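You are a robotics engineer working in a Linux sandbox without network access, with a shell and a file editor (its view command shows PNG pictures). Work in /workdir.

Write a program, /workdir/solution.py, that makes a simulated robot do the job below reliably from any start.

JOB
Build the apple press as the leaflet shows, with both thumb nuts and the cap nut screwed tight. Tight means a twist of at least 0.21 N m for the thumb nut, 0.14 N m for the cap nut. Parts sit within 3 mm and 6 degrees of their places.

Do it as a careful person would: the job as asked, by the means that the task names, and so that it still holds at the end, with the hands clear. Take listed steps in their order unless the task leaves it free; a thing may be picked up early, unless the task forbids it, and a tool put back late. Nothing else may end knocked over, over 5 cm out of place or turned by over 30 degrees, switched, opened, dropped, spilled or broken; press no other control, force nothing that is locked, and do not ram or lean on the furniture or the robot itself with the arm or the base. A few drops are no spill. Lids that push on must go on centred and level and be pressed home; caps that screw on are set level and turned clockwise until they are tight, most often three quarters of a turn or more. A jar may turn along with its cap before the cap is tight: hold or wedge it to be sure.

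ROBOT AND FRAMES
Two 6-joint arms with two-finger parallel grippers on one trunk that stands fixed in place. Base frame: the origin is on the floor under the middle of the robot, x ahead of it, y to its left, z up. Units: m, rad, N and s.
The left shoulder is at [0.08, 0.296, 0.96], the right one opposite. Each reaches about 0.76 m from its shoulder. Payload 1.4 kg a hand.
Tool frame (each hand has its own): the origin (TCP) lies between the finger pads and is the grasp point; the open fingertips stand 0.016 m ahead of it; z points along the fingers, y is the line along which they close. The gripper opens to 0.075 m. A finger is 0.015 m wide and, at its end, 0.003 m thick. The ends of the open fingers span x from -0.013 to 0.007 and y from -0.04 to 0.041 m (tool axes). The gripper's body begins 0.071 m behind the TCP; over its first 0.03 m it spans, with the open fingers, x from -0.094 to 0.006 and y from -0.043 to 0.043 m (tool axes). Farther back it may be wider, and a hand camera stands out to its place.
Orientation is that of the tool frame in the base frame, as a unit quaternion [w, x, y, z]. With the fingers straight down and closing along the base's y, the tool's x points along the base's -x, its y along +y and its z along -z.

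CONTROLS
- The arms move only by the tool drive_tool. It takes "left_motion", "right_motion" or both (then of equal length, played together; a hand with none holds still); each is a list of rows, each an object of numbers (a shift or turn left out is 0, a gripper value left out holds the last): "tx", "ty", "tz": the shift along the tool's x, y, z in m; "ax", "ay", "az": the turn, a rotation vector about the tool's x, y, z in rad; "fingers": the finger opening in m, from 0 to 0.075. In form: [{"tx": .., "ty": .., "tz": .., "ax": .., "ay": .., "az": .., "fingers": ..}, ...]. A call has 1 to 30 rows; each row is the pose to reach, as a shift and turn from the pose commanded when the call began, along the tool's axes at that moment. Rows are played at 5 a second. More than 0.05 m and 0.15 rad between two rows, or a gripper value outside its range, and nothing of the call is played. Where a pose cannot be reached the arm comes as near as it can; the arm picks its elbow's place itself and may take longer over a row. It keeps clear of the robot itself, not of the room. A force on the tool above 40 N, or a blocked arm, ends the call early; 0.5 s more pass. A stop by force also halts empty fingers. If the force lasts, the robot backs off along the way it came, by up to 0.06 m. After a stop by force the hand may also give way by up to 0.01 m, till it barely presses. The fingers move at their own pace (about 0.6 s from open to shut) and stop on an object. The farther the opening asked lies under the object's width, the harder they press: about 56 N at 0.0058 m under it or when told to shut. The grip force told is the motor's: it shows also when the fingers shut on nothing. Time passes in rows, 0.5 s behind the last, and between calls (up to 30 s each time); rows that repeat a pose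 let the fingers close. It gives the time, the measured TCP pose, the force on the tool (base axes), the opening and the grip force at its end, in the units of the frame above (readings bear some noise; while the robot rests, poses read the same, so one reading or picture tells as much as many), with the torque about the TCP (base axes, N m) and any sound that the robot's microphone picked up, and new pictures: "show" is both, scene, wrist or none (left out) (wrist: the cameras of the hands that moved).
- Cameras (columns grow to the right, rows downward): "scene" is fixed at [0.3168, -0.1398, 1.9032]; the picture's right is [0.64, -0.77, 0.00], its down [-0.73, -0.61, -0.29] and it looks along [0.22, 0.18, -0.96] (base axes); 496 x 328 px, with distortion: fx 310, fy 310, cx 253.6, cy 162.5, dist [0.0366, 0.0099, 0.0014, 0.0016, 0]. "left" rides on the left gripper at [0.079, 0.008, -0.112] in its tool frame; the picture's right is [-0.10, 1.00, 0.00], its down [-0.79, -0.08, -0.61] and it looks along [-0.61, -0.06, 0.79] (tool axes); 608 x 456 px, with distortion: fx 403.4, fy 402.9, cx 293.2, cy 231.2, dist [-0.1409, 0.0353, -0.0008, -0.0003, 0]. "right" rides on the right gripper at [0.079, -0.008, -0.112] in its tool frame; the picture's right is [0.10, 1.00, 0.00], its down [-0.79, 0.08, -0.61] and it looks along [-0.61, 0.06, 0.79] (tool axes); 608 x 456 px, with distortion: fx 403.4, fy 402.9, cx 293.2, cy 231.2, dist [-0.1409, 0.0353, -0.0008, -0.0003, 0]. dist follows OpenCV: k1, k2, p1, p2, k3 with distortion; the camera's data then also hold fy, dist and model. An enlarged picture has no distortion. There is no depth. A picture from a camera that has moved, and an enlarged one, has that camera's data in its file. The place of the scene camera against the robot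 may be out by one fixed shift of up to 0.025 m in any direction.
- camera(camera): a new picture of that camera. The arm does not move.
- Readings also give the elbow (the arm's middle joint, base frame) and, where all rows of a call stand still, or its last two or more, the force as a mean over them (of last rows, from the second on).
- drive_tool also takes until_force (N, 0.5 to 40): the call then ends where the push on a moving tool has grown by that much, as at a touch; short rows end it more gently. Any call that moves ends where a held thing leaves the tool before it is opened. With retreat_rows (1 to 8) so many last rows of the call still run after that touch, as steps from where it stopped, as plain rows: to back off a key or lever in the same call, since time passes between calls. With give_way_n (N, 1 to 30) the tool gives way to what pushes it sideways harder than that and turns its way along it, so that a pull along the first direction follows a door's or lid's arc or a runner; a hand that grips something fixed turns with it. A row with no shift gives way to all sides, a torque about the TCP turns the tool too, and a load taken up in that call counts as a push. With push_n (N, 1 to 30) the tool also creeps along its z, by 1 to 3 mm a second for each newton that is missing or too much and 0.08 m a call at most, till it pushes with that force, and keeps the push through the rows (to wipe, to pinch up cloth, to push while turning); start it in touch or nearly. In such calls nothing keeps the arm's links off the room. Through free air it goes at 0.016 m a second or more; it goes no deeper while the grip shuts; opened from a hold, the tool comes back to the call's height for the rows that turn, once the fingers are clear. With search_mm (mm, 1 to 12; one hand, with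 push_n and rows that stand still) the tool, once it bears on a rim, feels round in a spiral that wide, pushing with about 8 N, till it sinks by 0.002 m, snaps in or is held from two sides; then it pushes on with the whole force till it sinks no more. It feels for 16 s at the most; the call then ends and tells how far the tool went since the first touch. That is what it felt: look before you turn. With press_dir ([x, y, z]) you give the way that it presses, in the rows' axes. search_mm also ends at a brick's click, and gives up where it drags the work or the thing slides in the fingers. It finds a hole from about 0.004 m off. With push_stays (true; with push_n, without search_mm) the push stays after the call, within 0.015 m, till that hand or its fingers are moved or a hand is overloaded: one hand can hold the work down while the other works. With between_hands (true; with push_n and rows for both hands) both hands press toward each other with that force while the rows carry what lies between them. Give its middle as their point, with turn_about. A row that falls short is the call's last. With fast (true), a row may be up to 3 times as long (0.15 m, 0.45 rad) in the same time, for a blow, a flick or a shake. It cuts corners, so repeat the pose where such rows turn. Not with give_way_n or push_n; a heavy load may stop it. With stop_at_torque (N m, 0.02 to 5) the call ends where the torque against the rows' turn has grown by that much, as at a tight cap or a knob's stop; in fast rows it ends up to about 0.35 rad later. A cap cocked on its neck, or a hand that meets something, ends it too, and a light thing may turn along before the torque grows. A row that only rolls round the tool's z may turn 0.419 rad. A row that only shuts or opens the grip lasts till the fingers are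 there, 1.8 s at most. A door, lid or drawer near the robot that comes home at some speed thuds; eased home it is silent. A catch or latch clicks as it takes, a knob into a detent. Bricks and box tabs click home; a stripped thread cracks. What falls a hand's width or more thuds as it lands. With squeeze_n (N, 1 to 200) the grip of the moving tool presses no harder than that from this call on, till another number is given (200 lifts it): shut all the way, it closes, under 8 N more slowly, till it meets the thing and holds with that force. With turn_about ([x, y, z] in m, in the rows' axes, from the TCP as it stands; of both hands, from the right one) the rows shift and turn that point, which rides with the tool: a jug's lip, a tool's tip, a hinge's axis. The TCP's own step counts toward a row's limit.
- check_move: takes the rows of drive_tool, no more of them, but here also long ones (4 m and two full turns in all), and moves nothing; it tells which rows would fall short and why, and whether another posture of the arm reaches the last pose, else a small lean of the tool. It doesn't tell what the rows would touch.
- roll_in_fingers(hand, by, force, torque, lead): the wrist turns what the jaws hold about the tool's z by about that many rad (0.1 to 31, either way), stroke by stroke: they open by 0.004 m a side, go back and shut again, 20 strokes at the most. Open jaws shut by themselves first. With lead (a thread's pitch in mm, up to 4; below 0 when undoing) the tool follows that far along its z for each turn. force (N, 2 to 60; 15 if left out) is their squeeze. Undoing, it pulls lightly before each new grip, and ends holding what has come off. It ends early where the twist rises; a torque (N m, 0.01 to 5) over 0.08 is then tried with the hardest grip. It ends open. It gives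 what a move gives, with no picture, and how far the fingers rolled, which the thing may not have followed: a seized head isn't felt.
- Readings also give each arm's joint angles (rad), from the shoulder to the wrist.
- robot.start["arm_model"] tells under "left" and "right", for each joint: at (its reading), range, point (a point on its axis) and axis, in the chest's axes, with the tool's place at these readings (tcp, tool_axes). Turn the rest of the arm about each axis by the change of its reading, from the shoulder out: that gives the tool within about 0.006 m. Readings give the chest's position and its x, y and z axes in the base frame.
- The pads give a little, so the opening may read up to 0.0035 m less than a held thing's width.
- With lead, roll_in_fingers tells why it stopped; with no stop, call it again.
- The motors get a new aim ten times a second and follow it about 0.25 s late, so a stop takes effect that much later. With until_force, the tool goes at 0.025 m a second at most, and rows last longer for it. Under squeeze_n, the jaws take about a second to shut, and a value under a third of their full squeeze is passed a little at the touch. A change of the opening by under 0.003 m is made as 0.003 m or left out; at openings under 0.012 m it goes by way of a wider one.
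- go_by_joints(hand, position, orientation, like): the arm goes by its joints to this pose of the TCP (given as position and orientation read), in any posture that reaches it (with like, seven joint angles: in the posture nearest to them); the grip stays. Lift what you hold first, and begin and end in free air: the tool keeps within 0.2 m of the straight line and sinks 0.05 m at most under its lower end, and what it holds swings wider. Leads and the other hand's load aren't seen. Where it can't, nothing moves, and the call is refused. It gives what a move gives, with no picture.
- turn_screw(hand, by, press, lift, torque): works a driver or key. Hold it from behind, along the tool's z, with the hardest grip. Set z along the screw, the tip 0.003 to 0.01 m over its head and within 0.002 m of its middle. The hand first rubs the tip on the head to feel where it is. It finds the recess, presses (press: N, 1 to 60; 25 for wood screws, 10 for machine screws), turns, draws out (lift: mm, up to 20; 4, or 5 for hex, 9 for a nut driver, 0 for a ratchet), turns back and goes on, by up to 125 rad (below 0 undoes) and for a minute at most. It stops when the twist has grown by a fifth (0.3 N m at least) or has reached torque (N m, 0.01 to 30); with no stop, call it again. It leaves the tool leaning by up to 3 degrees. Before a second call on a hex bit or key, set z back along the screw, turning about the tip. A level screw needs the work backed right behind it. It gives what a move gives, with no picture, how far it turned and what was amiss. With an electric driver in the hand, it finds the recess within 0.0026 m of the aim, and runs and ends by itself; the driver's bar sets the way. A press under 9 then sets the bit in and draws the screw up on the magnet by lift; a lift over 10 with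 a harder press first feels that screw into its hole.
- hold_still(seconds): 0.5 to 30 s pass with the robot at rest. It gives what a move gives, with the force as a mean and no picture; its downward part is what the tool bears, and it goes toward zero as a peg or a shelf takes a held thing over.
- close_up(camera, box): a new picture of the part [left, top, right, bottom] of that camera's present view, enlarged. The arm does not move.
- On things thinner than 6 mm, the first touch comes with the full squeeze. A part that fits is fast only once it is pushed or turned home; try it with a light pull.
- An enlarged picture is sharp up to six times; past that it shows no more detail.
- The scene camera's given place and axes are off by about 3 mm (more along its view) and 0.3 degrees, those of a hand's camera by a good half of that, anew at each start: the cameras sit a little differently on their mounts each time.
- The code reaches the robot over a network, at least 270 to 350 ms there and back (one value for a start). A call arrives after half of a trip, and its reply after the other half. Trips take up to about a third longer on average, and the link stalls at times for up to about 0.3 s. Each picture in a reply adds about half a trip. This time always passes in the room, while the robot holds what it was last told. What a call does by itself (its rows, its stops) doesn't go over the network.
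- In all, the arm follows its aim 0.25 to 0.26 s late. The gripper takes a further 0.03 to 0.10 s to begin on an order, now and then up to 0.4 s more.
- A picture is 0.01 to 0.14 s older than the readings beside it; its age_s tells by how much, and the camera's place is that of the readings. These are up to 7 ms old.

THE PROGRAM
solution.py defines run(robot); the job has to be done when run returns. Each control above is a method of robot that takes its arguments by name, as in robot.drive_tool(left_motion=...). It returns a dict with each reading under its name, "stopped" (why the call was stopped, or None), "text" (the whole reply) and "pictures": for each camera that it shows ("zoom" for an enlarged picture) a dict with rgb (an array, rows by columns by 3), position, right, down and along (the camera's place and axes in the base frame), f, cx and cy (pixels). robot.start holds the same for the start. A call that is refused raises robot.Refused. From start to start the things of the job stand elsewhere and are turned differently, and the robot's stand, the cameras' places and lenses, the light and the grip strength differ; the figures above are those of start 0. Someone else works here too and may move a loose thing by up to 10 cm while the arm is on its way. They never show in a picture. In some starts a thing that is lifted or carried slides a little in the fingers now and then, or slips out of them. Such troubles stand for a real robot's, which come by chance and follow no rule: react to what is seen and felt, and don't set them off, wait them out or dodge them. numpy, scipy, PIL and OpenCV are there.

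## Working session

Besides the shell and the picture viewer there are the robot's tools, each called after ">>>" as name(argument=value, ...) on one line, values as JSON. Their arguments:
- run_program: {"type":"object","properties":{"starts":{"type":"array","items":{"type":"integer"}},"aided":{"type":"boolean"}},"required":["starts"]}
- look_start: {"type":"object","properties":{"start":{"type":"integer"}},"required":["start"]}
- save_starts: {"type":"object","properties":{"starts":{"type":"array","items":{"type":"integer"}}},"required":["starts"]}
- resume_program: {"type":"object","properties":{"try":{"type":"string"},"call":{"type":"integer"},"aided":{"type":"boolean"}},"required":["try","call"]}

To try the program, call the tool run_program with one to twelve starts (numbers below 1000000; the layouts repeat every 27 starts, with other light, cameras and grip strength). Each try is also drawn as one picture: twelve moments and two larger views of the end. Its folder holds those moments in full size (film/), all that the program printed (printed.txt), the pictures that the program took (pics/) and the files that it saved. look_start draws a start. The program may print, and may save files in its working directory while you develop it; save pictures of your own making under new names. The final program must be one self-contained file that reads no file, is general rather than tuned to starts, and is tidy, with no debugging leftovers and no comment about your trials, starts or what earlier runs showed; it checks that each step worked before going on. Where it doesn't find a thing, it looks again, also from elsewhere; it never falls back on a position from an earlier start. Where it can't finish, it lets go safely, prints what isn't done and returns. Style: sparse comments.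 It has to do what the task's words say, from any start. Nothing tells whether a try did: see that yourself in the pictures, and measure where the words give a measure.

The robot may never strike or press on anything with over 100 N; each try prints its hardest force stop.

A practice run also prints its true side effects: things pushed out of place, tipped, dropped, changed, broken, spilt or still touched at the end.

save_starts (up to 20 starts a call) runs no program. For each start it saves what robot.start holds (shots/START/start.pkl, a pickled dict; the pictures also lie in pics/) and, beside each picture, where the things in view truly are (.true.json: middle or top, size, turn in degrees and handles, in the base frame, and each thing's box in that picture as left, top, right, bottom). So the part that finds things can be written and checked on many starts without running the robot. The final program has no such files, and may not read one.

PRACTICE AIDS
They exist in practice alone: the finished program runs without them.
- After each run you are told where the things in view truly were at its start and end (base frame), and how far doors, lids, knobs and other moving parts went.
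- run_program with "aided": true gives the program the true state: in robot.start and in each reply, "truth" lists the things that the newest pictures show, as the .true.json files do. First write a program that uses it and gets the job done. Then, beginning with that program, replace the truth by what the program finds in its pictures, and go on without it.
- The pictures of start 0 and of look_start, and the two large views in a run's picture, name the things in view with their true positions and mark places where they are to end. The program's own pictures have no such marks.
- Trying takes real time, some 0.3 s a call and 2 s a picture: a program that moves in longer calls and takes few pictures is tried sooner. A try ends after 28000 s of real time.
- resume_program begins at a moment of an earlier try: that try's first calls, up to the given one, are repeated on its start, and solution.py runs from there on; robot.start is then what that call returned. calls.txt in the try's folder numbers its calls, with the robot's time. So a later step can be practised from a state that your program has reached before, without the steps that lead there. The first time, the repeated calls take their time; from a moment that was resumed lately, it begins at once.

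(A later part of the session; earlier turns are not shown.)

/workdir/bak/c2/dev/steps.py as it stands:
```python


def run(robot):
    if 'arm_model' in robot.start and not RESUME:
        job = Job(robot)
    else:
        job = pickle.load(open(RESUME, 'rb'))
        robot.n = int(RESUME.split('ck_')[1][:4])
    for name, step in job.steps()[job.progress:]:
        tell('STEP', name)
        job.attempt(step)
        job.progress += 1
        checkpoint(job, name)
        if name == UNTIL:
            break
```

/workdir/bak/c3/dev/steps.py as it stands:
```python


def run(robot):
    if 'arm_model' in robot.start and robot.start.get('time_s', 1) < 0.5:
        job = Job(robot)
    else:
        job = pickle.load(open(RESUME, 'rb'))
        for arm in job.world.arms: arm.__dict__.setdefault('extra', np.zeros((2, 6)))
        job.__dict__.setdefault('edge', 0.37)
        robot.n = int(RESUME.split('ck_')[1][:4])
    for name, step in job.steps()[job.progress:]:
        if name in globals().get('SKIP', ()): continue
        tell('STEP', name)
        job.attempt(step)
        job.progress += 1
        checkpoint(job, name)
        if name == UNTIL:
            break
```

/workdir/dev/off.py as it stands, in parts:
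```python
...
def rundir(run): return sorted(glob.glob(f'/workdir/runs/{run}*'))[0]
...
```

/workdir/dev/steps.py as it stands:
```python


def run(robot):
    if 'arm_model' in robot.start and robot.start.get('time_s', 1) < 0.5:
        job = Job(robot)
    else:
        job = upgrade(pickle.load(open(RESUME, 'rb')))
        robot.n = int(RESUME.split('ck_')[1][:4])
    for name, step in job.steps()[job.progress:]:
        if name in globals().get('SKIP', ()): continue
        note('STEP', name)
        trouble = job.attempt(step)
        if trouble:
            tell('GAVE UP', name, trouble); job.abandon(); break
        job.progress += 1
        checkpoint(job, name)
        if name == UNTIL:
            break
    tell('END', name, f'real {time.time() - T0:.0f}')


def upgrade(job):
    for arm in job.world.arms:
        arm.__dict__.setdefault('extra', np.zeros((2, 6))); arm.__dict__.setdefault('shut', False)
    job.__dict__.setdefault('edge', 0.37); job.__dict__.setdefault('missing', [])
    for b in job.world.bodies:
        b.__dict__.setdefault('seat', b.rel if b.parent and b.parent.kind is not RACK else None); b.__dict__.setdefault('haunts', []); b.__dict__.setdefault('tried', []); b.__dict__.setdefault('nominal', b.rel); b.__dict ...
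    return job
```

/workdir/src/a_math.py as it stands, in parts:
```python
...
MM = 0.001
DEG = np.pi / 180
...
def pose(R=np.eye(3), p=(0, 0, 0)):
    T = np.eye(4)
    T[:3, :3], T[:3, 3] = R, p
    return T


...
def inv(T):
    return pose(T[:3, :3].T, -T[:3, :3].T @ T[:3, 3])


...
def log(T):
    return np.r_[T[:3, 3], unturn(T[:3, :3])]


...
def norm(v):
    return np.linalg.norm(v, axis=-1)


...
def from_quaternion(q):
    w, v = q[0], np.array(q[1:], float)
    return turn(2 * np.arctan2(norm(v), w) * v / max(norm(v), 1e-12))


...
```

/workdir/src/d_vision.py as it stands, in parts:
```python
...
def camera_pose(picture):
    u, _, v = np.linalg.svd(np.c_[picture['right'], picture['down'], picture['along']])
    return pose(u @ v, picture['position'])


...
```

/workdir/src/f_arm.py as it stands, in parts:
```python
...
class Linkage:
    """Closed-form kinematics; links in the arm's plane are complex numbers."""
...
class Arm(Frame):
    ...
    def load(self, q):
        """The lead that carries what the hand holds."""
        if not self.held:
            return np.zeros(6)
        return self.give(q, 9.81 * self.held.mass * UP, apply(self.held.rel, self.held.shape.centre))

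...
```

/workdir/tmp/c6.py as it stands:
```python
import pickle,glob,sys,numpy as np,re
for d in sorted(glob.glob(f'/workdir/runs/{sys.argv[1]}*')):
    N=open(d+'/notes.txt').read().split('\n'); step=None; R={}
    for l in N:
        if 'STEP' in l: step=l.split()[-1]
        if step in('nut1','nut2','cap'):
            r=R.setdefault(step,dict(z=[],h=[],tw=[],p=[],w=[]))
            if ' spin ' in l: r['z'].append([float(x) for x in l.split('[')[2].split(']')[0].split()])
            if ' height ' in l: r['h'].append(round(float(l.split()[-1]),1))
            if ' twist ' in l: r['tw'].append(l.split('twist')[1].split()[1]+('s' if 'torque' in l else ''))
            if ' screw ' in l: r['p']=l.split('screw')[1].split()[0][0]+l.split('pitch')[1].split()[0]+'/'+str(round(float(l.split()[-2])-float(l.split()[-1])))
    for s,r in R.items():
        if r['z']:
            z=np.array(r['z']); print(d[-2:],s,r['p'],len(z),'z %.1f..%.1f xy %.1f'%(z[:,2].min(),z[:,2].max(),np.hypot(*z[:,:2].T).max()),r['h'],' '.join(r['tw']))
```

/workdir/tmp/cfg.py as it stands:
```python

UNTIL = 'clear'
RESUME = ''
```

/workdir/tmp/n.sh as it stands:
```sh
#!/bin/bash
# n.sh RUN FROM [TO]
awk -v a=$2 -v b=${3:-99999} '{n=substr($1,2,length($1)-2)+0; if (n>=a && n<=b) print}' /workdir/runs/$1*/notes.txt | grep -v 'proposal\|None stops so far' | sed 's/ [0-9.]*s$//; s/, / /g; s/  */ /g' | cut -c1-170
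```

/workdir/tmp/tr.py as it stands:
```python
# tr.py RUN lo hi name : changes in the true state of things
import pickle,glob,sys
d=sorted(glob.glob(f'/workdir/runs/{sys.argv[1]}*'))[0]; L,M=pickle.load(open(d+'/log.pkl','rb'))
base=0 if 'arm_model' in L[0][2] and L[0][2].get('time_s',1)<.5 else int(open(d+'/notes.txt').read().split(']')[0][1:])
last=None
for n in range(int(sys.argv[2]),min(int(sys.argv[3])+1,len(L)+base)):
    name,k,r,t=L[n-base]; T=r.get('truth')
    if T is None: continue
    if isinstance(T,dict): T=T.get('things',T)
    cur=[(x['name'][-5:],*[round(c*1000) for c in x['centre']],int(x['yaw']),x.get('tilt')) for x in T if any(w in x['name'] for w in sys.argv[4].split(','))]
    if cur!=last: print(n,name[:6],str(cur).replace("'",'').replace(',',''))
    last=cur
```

```bash
cd /workdir && python tmp/c6.py 038; tmp/n.sh 038_start42 410 450 | grep -v 'see .* ok' | cut -c1-120 | head -50; tmp/n.sh 038_start39 152 160 | cut -c1-150;  python tmp/tr.py 038_start39 150 160 stave | cut -c1-300
```

```text
39 nut1 r48/130 17 z -3.6..3.2 xy 7.3 [8.2, 2.1, 0.7] 109 129 122s 15s
39 nut2 l40/130 16 z -3.2..-0.5 xy 4.6 [9.2, 1.2] 49 116s 7s
39 cap r55/110 16 z -2.0..1.1 xy 7.1 [6.6, 0.9, 0.2] 89 109 109 109 99s 18s 65s 18s
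41 nut1 r55/130 16 z 4.1..10.2 xy 10.7 [7.7, 2.2, 1.3] 109 84s 99s 71s 12s
41 nut2 l48/130 14 z -2.6..0.7 xy 5.5 [8.2, 0.5] 90 129 129 53s 4s
41 cap r63/110 16 z -19.4..9.3 xy 45.8 [6.6] 69
42 nut1 r48/130 20 z -6.6..10.7 xy 23.8 [7.3, 1.9, 2.6] 109 4s 4s
42 nut2 l40/130 14 z -2.6..-0.2 xy 4.5 [8.0, 0.8] 109 129 129 23s 5s
42 cap r55/110 16 z -0.8..2.6 xy 7.5 [6.7, 1.2] 89 109 109 109 86s 15s
44 nut1 r48/130 14 z -2.0..-0.3 xy 5.4 [7.8, 0.8] 109 129 118s 48s 22s
44 nut2 l48/130 14 z -3.0..1.1 xy 7.5 [8.0, 1.2] 50 129 129 130 97s 13s
44 cap r63/110 16 z 2.4..7.0 xy 6.8 [6.4, 1.2, -0.1] 89 110 109 109 109 79s 22s 81s 4s
45 nut1 r40/130 13 z -1.9..0.1 xy 4.3 [7.4, 0.4] 109 129 129 129 24s 4s
45 nut2 l40/130 18 z -3.0..-0.5 xy 5.1 [10.2, 1.6] 69 5s 6s
45 cap r55/110 15 z -0.1..2.6 xy 6.4 [6.3, 1.5, -0.5] 69 109 109 109 109 103s 103s 45s 16s 75s 15s
46 nut1 r40/130 13 z -1.5..13.1 xy 16.2 [7.8, 1.6] 110 129 129 129 44s 19s
46 nut2 l55/130 13 z -3.4..-0.0 xy 5.5 [7.7, 1.6] 59 129 129 129 106s 130 97s 20s
46 cap r55/110 16 z -0.7..1.8 xy 7.5 [6.6, 1.4, 0.1] 69 109 109 109 109 106s 22s 38s 5s
48 nut1 r40/130 14 z -1.3..15.0 xy 15.8 [7.9, 1.4] 129 130 129 123s 5s
48 nut2 l48/130 16 z 2.8..9.8 xy 9.2 [7.8, 2.0, 1.0] 130 130 130 129 129 28s 32s
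48 cap r55/110 16 z -3.0..1.1 xy 4.9 [6.7, 1.3, 0.1] 69 109 109 109 109 71s 8s 65s 3s
49 nut1 r55/130 14 z -1.8..0.4 xy 7.6 [7.9, 1.4] 109 112s 129 110s 129 110s 77s 17s
49 nut2 l40/130 14 z -2.4..0.2 xy 4.2 [8.1, 1.1] 129 129 122s 7s
49 cap l55/110 19 z -3.1..0.2 xy 4.5 [6.7, 1.8, 0.7, -0.0] 69 109 109 68s 8s 41s 11s
50 nut1 r40/130 13 z -2.0..0.5 xy 4.3 [7.8, 1.6] 110 129 130 130 13s 14s
50 nut2 l55/130 14 z -0.6..2.0 xy 6.1 [7.8, 1.3] 59 129 129 129 130 129 26s 3s
50 cap r55/110 17 z 0.1..4.0 xy 7.6 [6.8, 0.6] 70 109 109 72s 10s
51 nut1 r40/130 14 z -2.8..0.4 xy 6.4 [7.8, 0.6] 130 129 128 37s 8s
51 nut2 l48/130 13 z -0.0..4.9 xy 8.6 [7.8, 1.5] 130 130 129 129 129 52s 3s
51 cap r55/110 16 z -2.5..1.0 xy 5.5 [6.5, 1.1, 0.1] 69 109 109 109 109 98s 40s 8s 40s 6s
52 nut1 r40/130 14 z -2.6..0.3 xy 6.0 [7.9, 0.6] 129 129 117s 28s
52 nut2 l48/130 13 z -3.6..0.5 xy 5.0 [7.7, 1.0] 69 129 129 129 79s 21s
52 cap r55/110 16 z -1.0..2.5 xy 7.2 [6.6, 1.1, 0.2] 70 109 109 110 109 79s 10s 75s 10s
[410] 914s spin 7.3 [6.4 0.3 4.3] real 13
[411] 920s spin 6.7 [ 2. -0.8 0.2] real 12
[412] 926s spin 6.2 [7.1 0.2 4.1] real 14
[413] 932s spin 5.6 [7.9 0.4 6. ] real 11
[414] 938s spin 5.1 [6.4 0.1 3.8] real 11
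[415] 944s spin 4.6 [ 2.4 -0.8 0.7] real 12
[416] 950s spin 4.0 [ 4.3 -0.4 0.8] real 13
[417] 956s spin 3.5 [7.7 0.5 3.2] real 13
[418] 962s spin 2.9 [7. 0.2 4.1] real 12
[419] 967s spin 2.4 [7.7 0.4 5.2] real 11
[420] 973s spin 1.8 [ 5.5 -0.5 1.9] real 10
[421] 979s spin 1.3 [ 4. -1.2 2. ] real 9
[422] 985s spin 0.8 [ 6.2 -0.3 1.3] real 11
[424] 985s see right f1104 thumb nut: n=246 q=0.54 s=4.3 BAD [3.4 -0.8 2.9 0.5 -0.1 -0.1]
[426] 985s see right f1104 beam: n=181 q=0.51 s=5.9 BAD [3.6 4.4 1.9 0.2 -0.5 0.2]
[426] 985s see right f1104 beam: n=202 q=0.56 s=3.6 BAD [1.5 8.2 2.7 0.5 0.3 -1.3]
[426] 985s error [-0.0 0.0 1.9 0.3 -0.2 85.8] sd [0.299 0.299 0.777 0.266 0.222 0.01 ]
[426] 985s height 1.91
[427] 994s spin 1.9 [3. 0.9 2.7] real 13
[428] 1000s spin 1.4 [8.3 2.3 9.5] real 13
[429] 1006s spin 0.8 [ 8.1 2.9 10.7] real 12
[431] 1006s see right f1081 stand: n=21 q=0.65 s=4.0 BAD [-0.2 7.5 1.5 0.6 0.1 -2.2]
[431] 1006s height 2.63
[432] 1014s spin 2.6 [8.7 0.8 7.1] real 13
[433] 1016s drive_tool: stopped in row 6 (right hand): the held thing left the tool; the commanded pose is now the measu
[433] 1016s spin 2.1 [-6.3 2.2 10.2] real 5
[437] 1024s drive_tool: stopped in row 7 (right hand): the held thing left the tool; the commanded pose is now the measu
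[437] 1024s spin 1.5 [-11.3 21. -6.6] real 8
[442] 1034s drive_tool: stopped in row 9 (right hand): the held thing left the tool; the commanded pose is now the measu
[442] 1034s spin 1.0 [ 0.3 21.7 -4.2] real 6
[446] 1040s closed 28.5 of 29.5 50.1
[447] 1042s drive_tool: stopped in row 4 (right hand): the torque grew by the amount asked; the commanded pose is now th
[447] 1042s twist 130 4 stopped in row 4 (right hand): the torque grew by the amount asked; the commanded pose is now th
[152] 355s see left f623 rack: n=173 q=0.77 s=3.0 ok [2.9 0.5 -0.9 0.1 -0.5 -0.5]
[152] 355s see left f623 stave: n=201 q=0.80 s=0.6 ok [0.1 -0.6 -0.1 -0.0 -0.0 -0.0]
[154] 358s see left f587 rack: n=165 q=0.76 s=2.5 ok [-1.9 -0.7 -0.0 0.2 -0.2 0.2]
[154] 358s see left f587 stave: n=196 q=0.82 s=1.5 ok [-0.4 -0.6 0.0 -0.2 -0.0 0.0]
[155] 361s reach miss [0.5 0.7 1.6] [-0.0 0.0 -0.1]
[156] 362s closed 13.1 of 14.0 54.5
[157] 365s SETBACK the stave is not where it was follow
150 close_ [(stave 505 349 805 -117 0) (stave 529 -37 835 134 0) (stave 482 304 805 -117 0) (stave 546 3 835 180 0) (stave 489 -53 835 -90 0) (stave 460 260 805 -117 0) (stave 437 215 805 -117 0) (stave 500 184 805 -117 0)]
156 drive_ [(stave 505 349 805 -117 0) (stave 529 -37 835 134 0) (stave 482 304 805 -117 0) (stave 546 3 835 180 0) (stave 489 -53 835 -90 0) (stave 460 260 805 -117 0) (stave 437 215 805 -117 0) (stave 500 184 805 -117 1)]
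157 drive_ [(stave 505 349 805 -117 0) (stave 529 -37 835 134 0) (stave 482 305 805 -117 0) (stave 546 3 835 180 0) (stave 489 -53 835 -90 0) (stave 460 260 805 -117 0) (stave 437 215 805 -117 0) (stave 501 184 815 -117 3)]
158 drive_ [(stave 505 349 805 -117 0) (stave 529 -37 835 134 0) (stave 482 305 805 -117 0) (stave 546 3 835 180 0) (stave 489 -53 835 -90 0) (stave 460 260 805 -117 0) (stave 437 215 805 -117 0) (stave 499 184 805 -117 0)]
```

```bash
cd /workdir/tmp/w1 && cat > ../c8.py <<'EOF'
import sys; A=sys.argv[1:]; sys.argv=sys.argv[:1]
exec(open('/workdir/dev/off.py').read())
L,M=pickle.load(open(rundir(A[0])+'/log.pkl','rb')); s=A[3]; last=0
lk=Linkage(L[0][2]['arm_model'][s],np.array(L[0][2]['chest position']))
for n in range(int(A[1]),int(A[2])):
    name,k,r,t=L[n]
    if s+'_position' in r:
        print(n,name[:6],len(k.get(s+'_motion',[])),round(r['time_s']-last,1),(np.array(r[s+'_position'])*1000).round(1),np.array(r[s+'_joint angles']),r[s+'_contact_force'],r[s+'_grip_width'],[l[:50] for l in r['text'].split('\n') if ('hand' in l or 'longer' in l) and 'truth' not in l][:1]); last=r['time_s']
    else: print(n,name,k.get('camera'), list(r))
for n in A[4:]:
    for row in L[int(n)][1][s+'_motion']: print('   ',np.array([v for v in row.values()]))
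EOF
python ../c8.py 038_start42 405 434 right 413
```

```text
405 drive_ 10 903.2 [ 513.5 -104.1  977.6] [ 0.22   0.698  0.     0.995  1.175  0.759 -1.237] [11.4, 1.2, 1.9] 0.048 []
406 drive_ 5 1.8 [ 515.1 -106.8  970.2] [ 0.215  0.698  0.     1.023  1.148  0.759 -1.237] [5.8, 1.1, 2.8] 0.048 []
407 drive_ 4 1.7 [ 516.9 -109.7  972.6] [ 0.208  0.7    0.     1.012  1.155  0.759 -1.237] [-11.6, -0.1, -4.4] 0.048 []
408 close_up left ['stopped', 'text', '3.64 times; it has an f, cx and cy of its own', 'truth', 'pictures']
409 close_up right ['stopped', 'text', '2.78 times; it has an f, cx and cy of its own', 'truth', 'pictures']
410 drive_ 22 7.7 [ 522.4 -106.9  975.3] [ 0.211  0.702  0.     1.007  1.124  0.761 -1.199] [-11.8, 0.6, -3.7] 0.0573 []
411 drive_ 22 6.1 [ 518.  -108.6  971.2] [ 0.209  0.696  0.     1.025  1.134  0.761 -1.222] [-12.0, 0.6, -3.5] 0.057 []
412 drive_ 22 5.8 [ 523.2 -107.3  973.7] [ 0.209  0.702  0.     1.011  1.117  0.763 -1.199] [-11.9, -0.4, -4.6] 0.0578 []
413 drive_ 22 5.7 [ 523.9 -106.9  976.4] [ 0.209  0.689  0.     1.025  1.101  0.759 -1.201] [-11.4, 0.4, -3.9] 0.0573 []
414 drive_ 22 6.0 [ 522.2 -106.9  972.2] [ 0.211  0.695  0.     1.028  1.107  0.761 -1.201] [-12.1, 0.7, -4.1] 0.057 []
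415 drive_ 22 6.0 [ 517.9 -106.9  968.9] [ 0.213  0.7    0.     1.028  1.129  0.759 -1.222] [-13.9, 0.2, -4.3] 0.057 []
416 drive_ 22 5.8 [ 520.4 -108.2  968.2] [ 0.209  0.709  0.     1.016  1.131  0.761 -1.215] [-13.4, 0.6, -4.1] 0.0575 []
417 drive_ 22 5.9 [ 523.3 -106.1  971.3] [ 0.213  0.698  0.     1.028  1.1    0.761 -1.199] [-11.5, 0.7, -4.6] 0.057 []
418 drive_ 22 5.8 [ 522.8 -106.8  971.6] [ 0.211  0.693  0.     1.033  1.098  0.763 -1.197] [-10.8, -0.8, -3.4] 0.058 []
419 drive_ 22 5.9 [ 523.3 -105.8  971.2] [ 0.211  0.698  0.     1.03   1.1    0.759 -1.201] [-11.4, 1.1, -2.6] 0.0573 []
420 drive_ 22 5.8 [ 521.1 -107.1  968.3] [ 0.211  0.691  0.     1.049  1.091  0.764 -1.196] [-12.1, 0.1, -3.8] 0.0575 []
421 drive_ 22 5.9 [ 519.6 -107.6  966.7] [ 0.213  0.702  0.     1.033  1.117  0.766 -1.211] [-12.2, -0.9, -3.8] 0.057 []
422 drive_ 22 5.7 [ 521.6 -106.5  966.8] [ 0.213  0.695  0.     1.047  1.089  0.763 -1.197] [-12.6, -0.3, -4.4] 0.0575 []
423 close_up left ['stopped', 'text', '3.84 times; it has an f, cx and cy of its own', 'truth', 'pictures']
424 close_up right ['stopped', 'text', '2.74 times; it has an f, cx and cy of its own', 'truth', 'pictures']
425 close_up left ['stopped', 'text', '3.84 times; it has an f, cx and cy of its own', 'truth', 'pictures']
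426 close_up right ['stopped', 'text', '2.74 times; it has an f, cx and cy of its own', 'truth', 'pictures']
427 drive_ 22 9.3 [ 525.  -105.5  968.9] [ 0.211  0.728  0.     0.986  1.134  0.754 -1.223] [-12.9, -0.3, -4.8] 0.0575 []
428 drive_ 22 5.9 [ 530.4 -104.1  976.4] [ 0.211  0.714  0.     0.988  1.101  0.756 -1.194] [-12.0, -0.7, -2.5] 0.057 []
429 drive_ 22 5.8 [ 530.6 -104.7  977. ] [ 0.209  0.71   0.     0.995  1.094  0.75  -1.199] [-10.8, -0.7, -2.5] 0.0573 []
430 close_up left ['stopped', 'text', '3.84 times; it has an f, cx and cy of its own', 'truth', 'pictures']
431 close_up right ['stopped', 'text', '2.68 times; it has an f, cx and cy of its own', 'truth', 'pictures']
432 drive_ 22 7.8 [ 532.9 -104.7  978.2] [ 0.211  0.719  0.     0.97   1.107  0.763 -1.196] [-12.0, 0.5, -3.0] 0.057 []
433 drive_ 22 2.4 [ 517.9 -101.1  982.8] [ 0.267  0.456  0.     1.398  0.668  0.96  -0.749] [-5.6, 0.8, -1.2] 0.0 ['stopped in row 6 (right hand): the held thing left']
    [0. 0. 0. 0. 0. 0. 0.]
    [-0.007  0.006 -0.003  0.06   0.037  0.03   0.   ]
    [-0.007  0.007 -0.003  0.199  0.037  0.158  0.   ]
    [-0.008  0.009 -0.001  0.46   0.034  0.401  0.   ]
    [-0.009  0.011  0.     0.72   0.031  0.642  0.   ]
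    [-0.002  0.011  0.009  0.967  0.072  0.898  0.   ]
    [-0.002  0.011  0.012  1.233  0.079  1.132  0.   ]
    [-0.004  0.009  0.014  1.501  0.076  1.364  0.   ]
    [-0.004  0.008  0.015  1.641  0.071  1.486  0.   ]
    [-0.004  0.008  0.015  1.688  0.067  1.519  0.   ]
    [-0.004  0.008  0.015  1.688  0.067  1.519  0.058]
    [-0.014  0.006 -0.003  1.629  0.024  1.51   0.058]
    [-0.016  0.006 -0.005  1.525  0.02   1.409  0.058]
    [-0.019  0.006 -0.009  1.333  0.013  1.217  0.058]
    [-0.019  0.006 -0.011  1.142  0.009  1.025  0.058]
    [-0.018  0.005 -0.012  0.95   0.007  0.834  0.058]
    [-0.018  0.005 -0.014  0.755  0.007  0.645  0.058]
    [-0.007  0.003 -0.005  0.53   0.039  0.489  0.058]
    [-0.006  0.002 -0.005  0.331  0.028  0.307  0.058]
    [-0.002  0.    -0.002  0.135  0.016  0.127  0.058]
    [-0.    -0.    -0.     0.032  0.007  0.031  0.058]
    [0.    0.    0.    0.    0.    0.    0.058]
```

```bash
cd /workdir/tmp/w1 && python ../c8.py 038_start41 567 588 right | grep -v close_up; python - <<'EOF'
import sys; sys.argv=sys.argv[:1]
exec(open('/workdir/dev/off.py').read())
L,M=pickle.load(open(rundir('038_start42')+'/log.pkl','rb'))
st=L[0][2]; lk=Linkage(st['arm_model']['right'],np.array(st['chest position'])); mount=inv(lk.start)@camera_pose(st['pictures']['right'])
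np.set_printoptions(precision=5)
print({k:v for k,v in L[424][2]['pictures']['zoom'].items() if k!='rgb'})
last=None; D=[]
for n,(name,k,r,t) in enumerate(L):
    if 'right_position' in r: last=pose(from_quaternion(r['right_orientation']),r['right_position']); ln=n
    elif k.get('camera')=='right':
        p=list(r['pictures'].values())[0]; T=camera_pose(p)@inv(mount); d=log(inv(last)@T); D.append((n,norm(d[:3])/MM,norm(d[3:])/DEG))
D=np.array(D); print(np.percentile(D[:,1:],[10,50,75,90,97],axis=0)); print(D[D[:,1]>0.6].round(2))
EOF
sed -n 1,50p /workdir/src/d_vision.py
```

```text
567 drive_ 11 1331.4 [ 516.4  -27.8 1029.8] [0.642 0.796 0.    0.597 1.199 2.047 0.557] [-11.2, -8.3, -6.3] 0.0342 []
568 drive_ 21 5.5 [ 523.7  -25.7 1029.5] [ 0.318  0.846  0.     0.635  1.154  0.623 -0.831] [2.3, -0.1, 3.1] 0.0442 []
570 drive_ 11 4.0 [ 522.7  -22.7 1008.1] [ 0.323  0.771  0.     0.864  0.977  0.618 -0.836] [13.4, 1.8, 3.0] 0.0442 []
571 drive_ 4 1.7 [ 522.9  -22.4 1005.9] [ 0.323  0.764  0.     0.887  0.955  0.62  -0.836] [13.9, 1.9, 2.5] 0.0442 []
574 drive_ 20 8.4 [ 527.7  -25.7 1006. ] [ 0.316  0.766  0.     0.883  0.942  0.635 -0.81 ] [-13.8, -1.3, -5.0] 0.0544 []
575 drive_ 20 3.0 [503.9 -16.6 977.5] [ 0.524  0.365  0.     1.649  0.197  1.419 -0.045] [-2.3, 0.4, -1.4] 0.0 ['stopped in row 5 (right hand): the held thing left']
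576 drive_ 1 5.9 [497.7  -8.6 977.6] [ 0.536  0.365  0.     1.649  0.202  1.393 -0.056] [-4.9, -0.4, -2.4] 0.0206 []
577 go_by_ 0 1.0 [497.6  -8.6 977.5] [ 0.536  0.365  0.     1.649  0.202  1.393 -0.056] [-2.3, 1.1, -0.4] 0.0206 []
578 drive_ 7 2.2 [503.9 -19.9 989.9] [ 0.342  0.777  0.     0.899  1.031  0.634 -0.841] [-16.8, -0.4, -4.9] 0.0178 []
579 drive_ 2 1.2 [503.1 -20.1 990.1] [ 0.342  0.777  0.     0.897  1.037  0.63  -0.85 ] [-12.9, -1.1, -3.5] 0.0177 []
580 drive_ 20 5.7 [ 530.1  -26.6 1009.1] [ 0.312  0.775  0.     0.857  0.956  0.628 -0.822] [-7.2, -0.8, -1.8] 0.0541 []
581 drive_ 20 5.7 [ 528.5  -28.  1006.9] [ 0.311  0.766  0.     0.881  0.942  0.627 -0.806] [-12.8, -1.8, -3.8] 0.0548 []
582 drive_ 20 5.8 [ 480.9  -10.3 1009.1] [ 0.349  0.759  0.     0.894  1.084  0.529 -0.78 ] [-21.4, -0.5, -2.6] 0.0543 []
583 drive_ 20 5.6 [ 478.2  -10.6 1003.7] [ 0.353  0.759  0.     0.911  1.08   0.539 -0.752] [-21.9, -1.4, -3.0] 0.0536 []
584 drive_ 20 5.7 [ 476.9  -13.1 1002.1] [ 0.349  0.759  0.     0.915  1.091  0.539 -0.752] [-21.9, -1.1, -3.4] 0.0541 []
585 drive_ 20 5.7 [ 527.9  -24.5 1005.3] [ 0.319  0.761  0.     0.897  0.923  0.635 -0.808] [-10.8, -1.0, -3.6] 0.0543 []
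586 drive_ 20 5.8 [ 528.2  -23.5 1005.2] [ 0.321  0.757  0.     0.906  0.913  0.635 -0.805] [-10.4, -0.5, -2.2] 0.0548 []
587 drive_ 20 5.8 [ 528.2  -23.8 1004.3] [ 0.321  0.763  0.     0.895  0.925  0.637 -0.81 ] [-12.3, -1.3, -3.8] 0.0548 []
{'position': array([ 0.5207, -0.2436,  0.9806]), 'right': array([-0.9946, -0.0436, -0.0943]), 'down': array([-0.097 ,  0.0656,  0.9931]), 'along': array([-0.0371,  0.9969, -0.0694]), 'f': 1103.8, 'cx': 224.1, 'cy': 387.8, 'age_s': 0.032}
[[0.3802  0.04082]
 [0.76145 0.09092]
 [0.94375 0.12743]
 [1.33635 0.17987]
 [4.87969 1.44855]]
[[ 18.     0.76   0.08]
 [ 21.     0.62   0.08]
 [ 23.     0.84   0.18]
 [ 24.     0.92   0.18]
 [ 25.     1.09   0.19]
 [ 26.     1.14   0.2 ]
 [ 33.     0.69   0.05]
 [ 34.     0.89   0.08]
 [ 35.     1.     0.09]
 [ 57.     0.92   0.07]
 [ 61.     0.63   0.1 ]
 [ 80.     0.69   0.08]
 [ 88.     0.71   0.11]
 [130.     0.98   0.13]
 [134.     0.82   0.11]
 [139.     0.81   0.08]
 [146.     0.84   0.03]
 [175.     0.8    0.09]
 [185.     0.8    0.32]
 [189.     0.76   0.07]
 [199.     0.89   0.13]
 [227.     0.78   0.1 ]
 [237.     0.95   0.07]
 [241.     0.77   0.01]
 [249.     0.85   0.1 ]
 [259.     0.66   0.05]
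 [263.     0.65   0.05]
 [275.     0.77   0.07]
 [290.     0.75   0.09]
 [295.     0.76   0.17]
 [302.     0.84   0.12]
 [308.     1.38   0.27]
 [330.     0.71   0.13]
 [342.     0.71   0.13]
 [348.     0.72   0.11]
 [355.     0.89   0.04]
 [370.     0.65   0.02]
 [379.     0.94   0.03]
 [382.     0.67   0.09]
 [390.     1.1    0.09]
 [394.     1.05   0.1 ]
 [404.     1.25   0.07]
 [409.     1.37   0.04]
 [424.     5.27   1.54]
 [426.     5.15   1.53]
 [431.    11.93   2.56]
 [457.     1.58   0.13]
 [474.     0.72   0.1 ]
 [478.     0.79   0.1 ]
 [489.     1.12   0.1 ]
 [505.     0.95   0.1 ]
 [525.     0.87   0.1 ]
 [539.     0.77   0.11]
 [543.     1.01   0.06]
 [546.     0.77   0.09]
 [551.     0.77   0.08]
 [561.     0.81   0.16]
 [573.     1.24   0.05]
 [577.     1.05   0.09]
 [586.     1.57   0.1 ]
 [590.     1.54   0.08]
 [608.     4.82   1.43]
 [633.     1.28   0.16]
 [635.     1.43   0.15]]
# ---------------------------------------------------------------- pictures

def camera_pose(picture):
    u, _, v = np.linalg.svd(np.c_[picture['right'], picture['down'], picture['along']])
    return pose(u @ v, picture['position'])


def edge_maps(image):
    """Edge strength for each of eight directions, less the clutter around it."""
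    gx, gy = cv2.Sobel(image, -1, 1, 0, scale=1 / 8), cv2.Sobel(image, -1, 0, 1, scale=1 / 8)
    add = np.ones((1, 3), np.float32)
    xx, xy, yy = (cv2.transform(g, add) for g in (gx * gx, gx * gy, gy * gy))
    total = xx + yy + 1e-6
    strength, c2, s2 = total / (total + 25), (xx - yy) / total, 2 * xy / total
    maps = []
    for a in np.arange(8) * np.pi / 4:
        share = (1 + float(np.cos(a)) * c2 + float(np.sin(a)) * s2) / 2
        share *= share
        e = cv2.GaussianBlur(strength * share * share, (0, 0), 0.8)
        maps.append(e - 0.7 * cv2.blur(e, (11, 11)))
    return np.array(maps)


def direction_bins(normals):
    return np.round(np.arctan2(normals[:, 1], normals[:, 0]) / (np.pi / 8)).astype(int) % 8


class Lens:
    def __init__(self, picture):
        self.size = np.array(picture['rgb'].shape[1::-1])
        self.f = np.array([picture['f'], picture.get('fy', picture['f'])])
        self.c = np.array([picture['cx'], picture['cy']]) - 0.5
        self.dist = np.array(picture.get('dist', np.zeros(5)), float)

    def pixels(self, C):
        z = np.maximum(C[..., 2], 1e-3)
        x, y = C[..., 0] / z, C[..., 1] / z
        k1, k2, p1, p2, k3 = self.dist
        r2 = np.minimum(x * x + y * y, 1.5)
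        g = 1 + r2 * (k1 + r2 * (k2 + r2 * k3))
        return np.stack([x * g + 2 * p1 * x * y + p2 * (r2 + 2 * x * x),
                         y * g + p1 * (r2 + 2 * y * y) + 2 * p2 * x * y], -1) * self.f + self.c

    def inside(self, uv, border=3):
        return ((uv > border) & (uv < self.size - 1 - border)).all(-1)


class View(Lens):
    """A picture, and what stood between its camera and the work when it was taken."""
```

```bash
cd /workdir; ls; wc -l src/*; cat go.sh build.sh
```

```text
bak
build.sh
dev
go.sh
pics
runs
shots
solution.py
src
start0
tmp
   119 src/a_math.py
   156 src/b_shapes.py
   151 src/c_parts.py
   188 src/d_vision.py
   122 src/e_world.py
   452 src/f_arm.py
    98 src/g_see.py
   162 src/h_find.py
   260 src/i_plan.py
   339 src/j_handle.py
   116 src/j_screw.py
   264 src/k_job.py
    12 src/l_run.py
  2439 total
#!/bin/bash
# go.sh UNTIL [RUN STEPNAME]: development build that stops after a step, optionally resuming after one
cd /workdir
if [ -n "$2" ]; then CK=$(ls /workdir/runs/$2*/ck_*_$3.pkl | head -1); echo $CK; else CK=""; fi
echo -e "\nUNTIL = '$1'\nRESUME = '$CK'" > tmp/cfg.py
./build.sh tmp/cfg.py dev/steps.py $4
#!/bin/bash
# build.sh [extra files]: development build; build.sh final: the program alone
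cd /workdir
if [ "$1" = final ]; then cat src/*.py | grep -v '# dev$' > solution.py; else (echo "__name__='sol'"; cat src/*.py "$@" dev/wrap.py) > solution.py; fi
python -c "import ast;ast.parse(open('/workdir/solution.py').read())"
```

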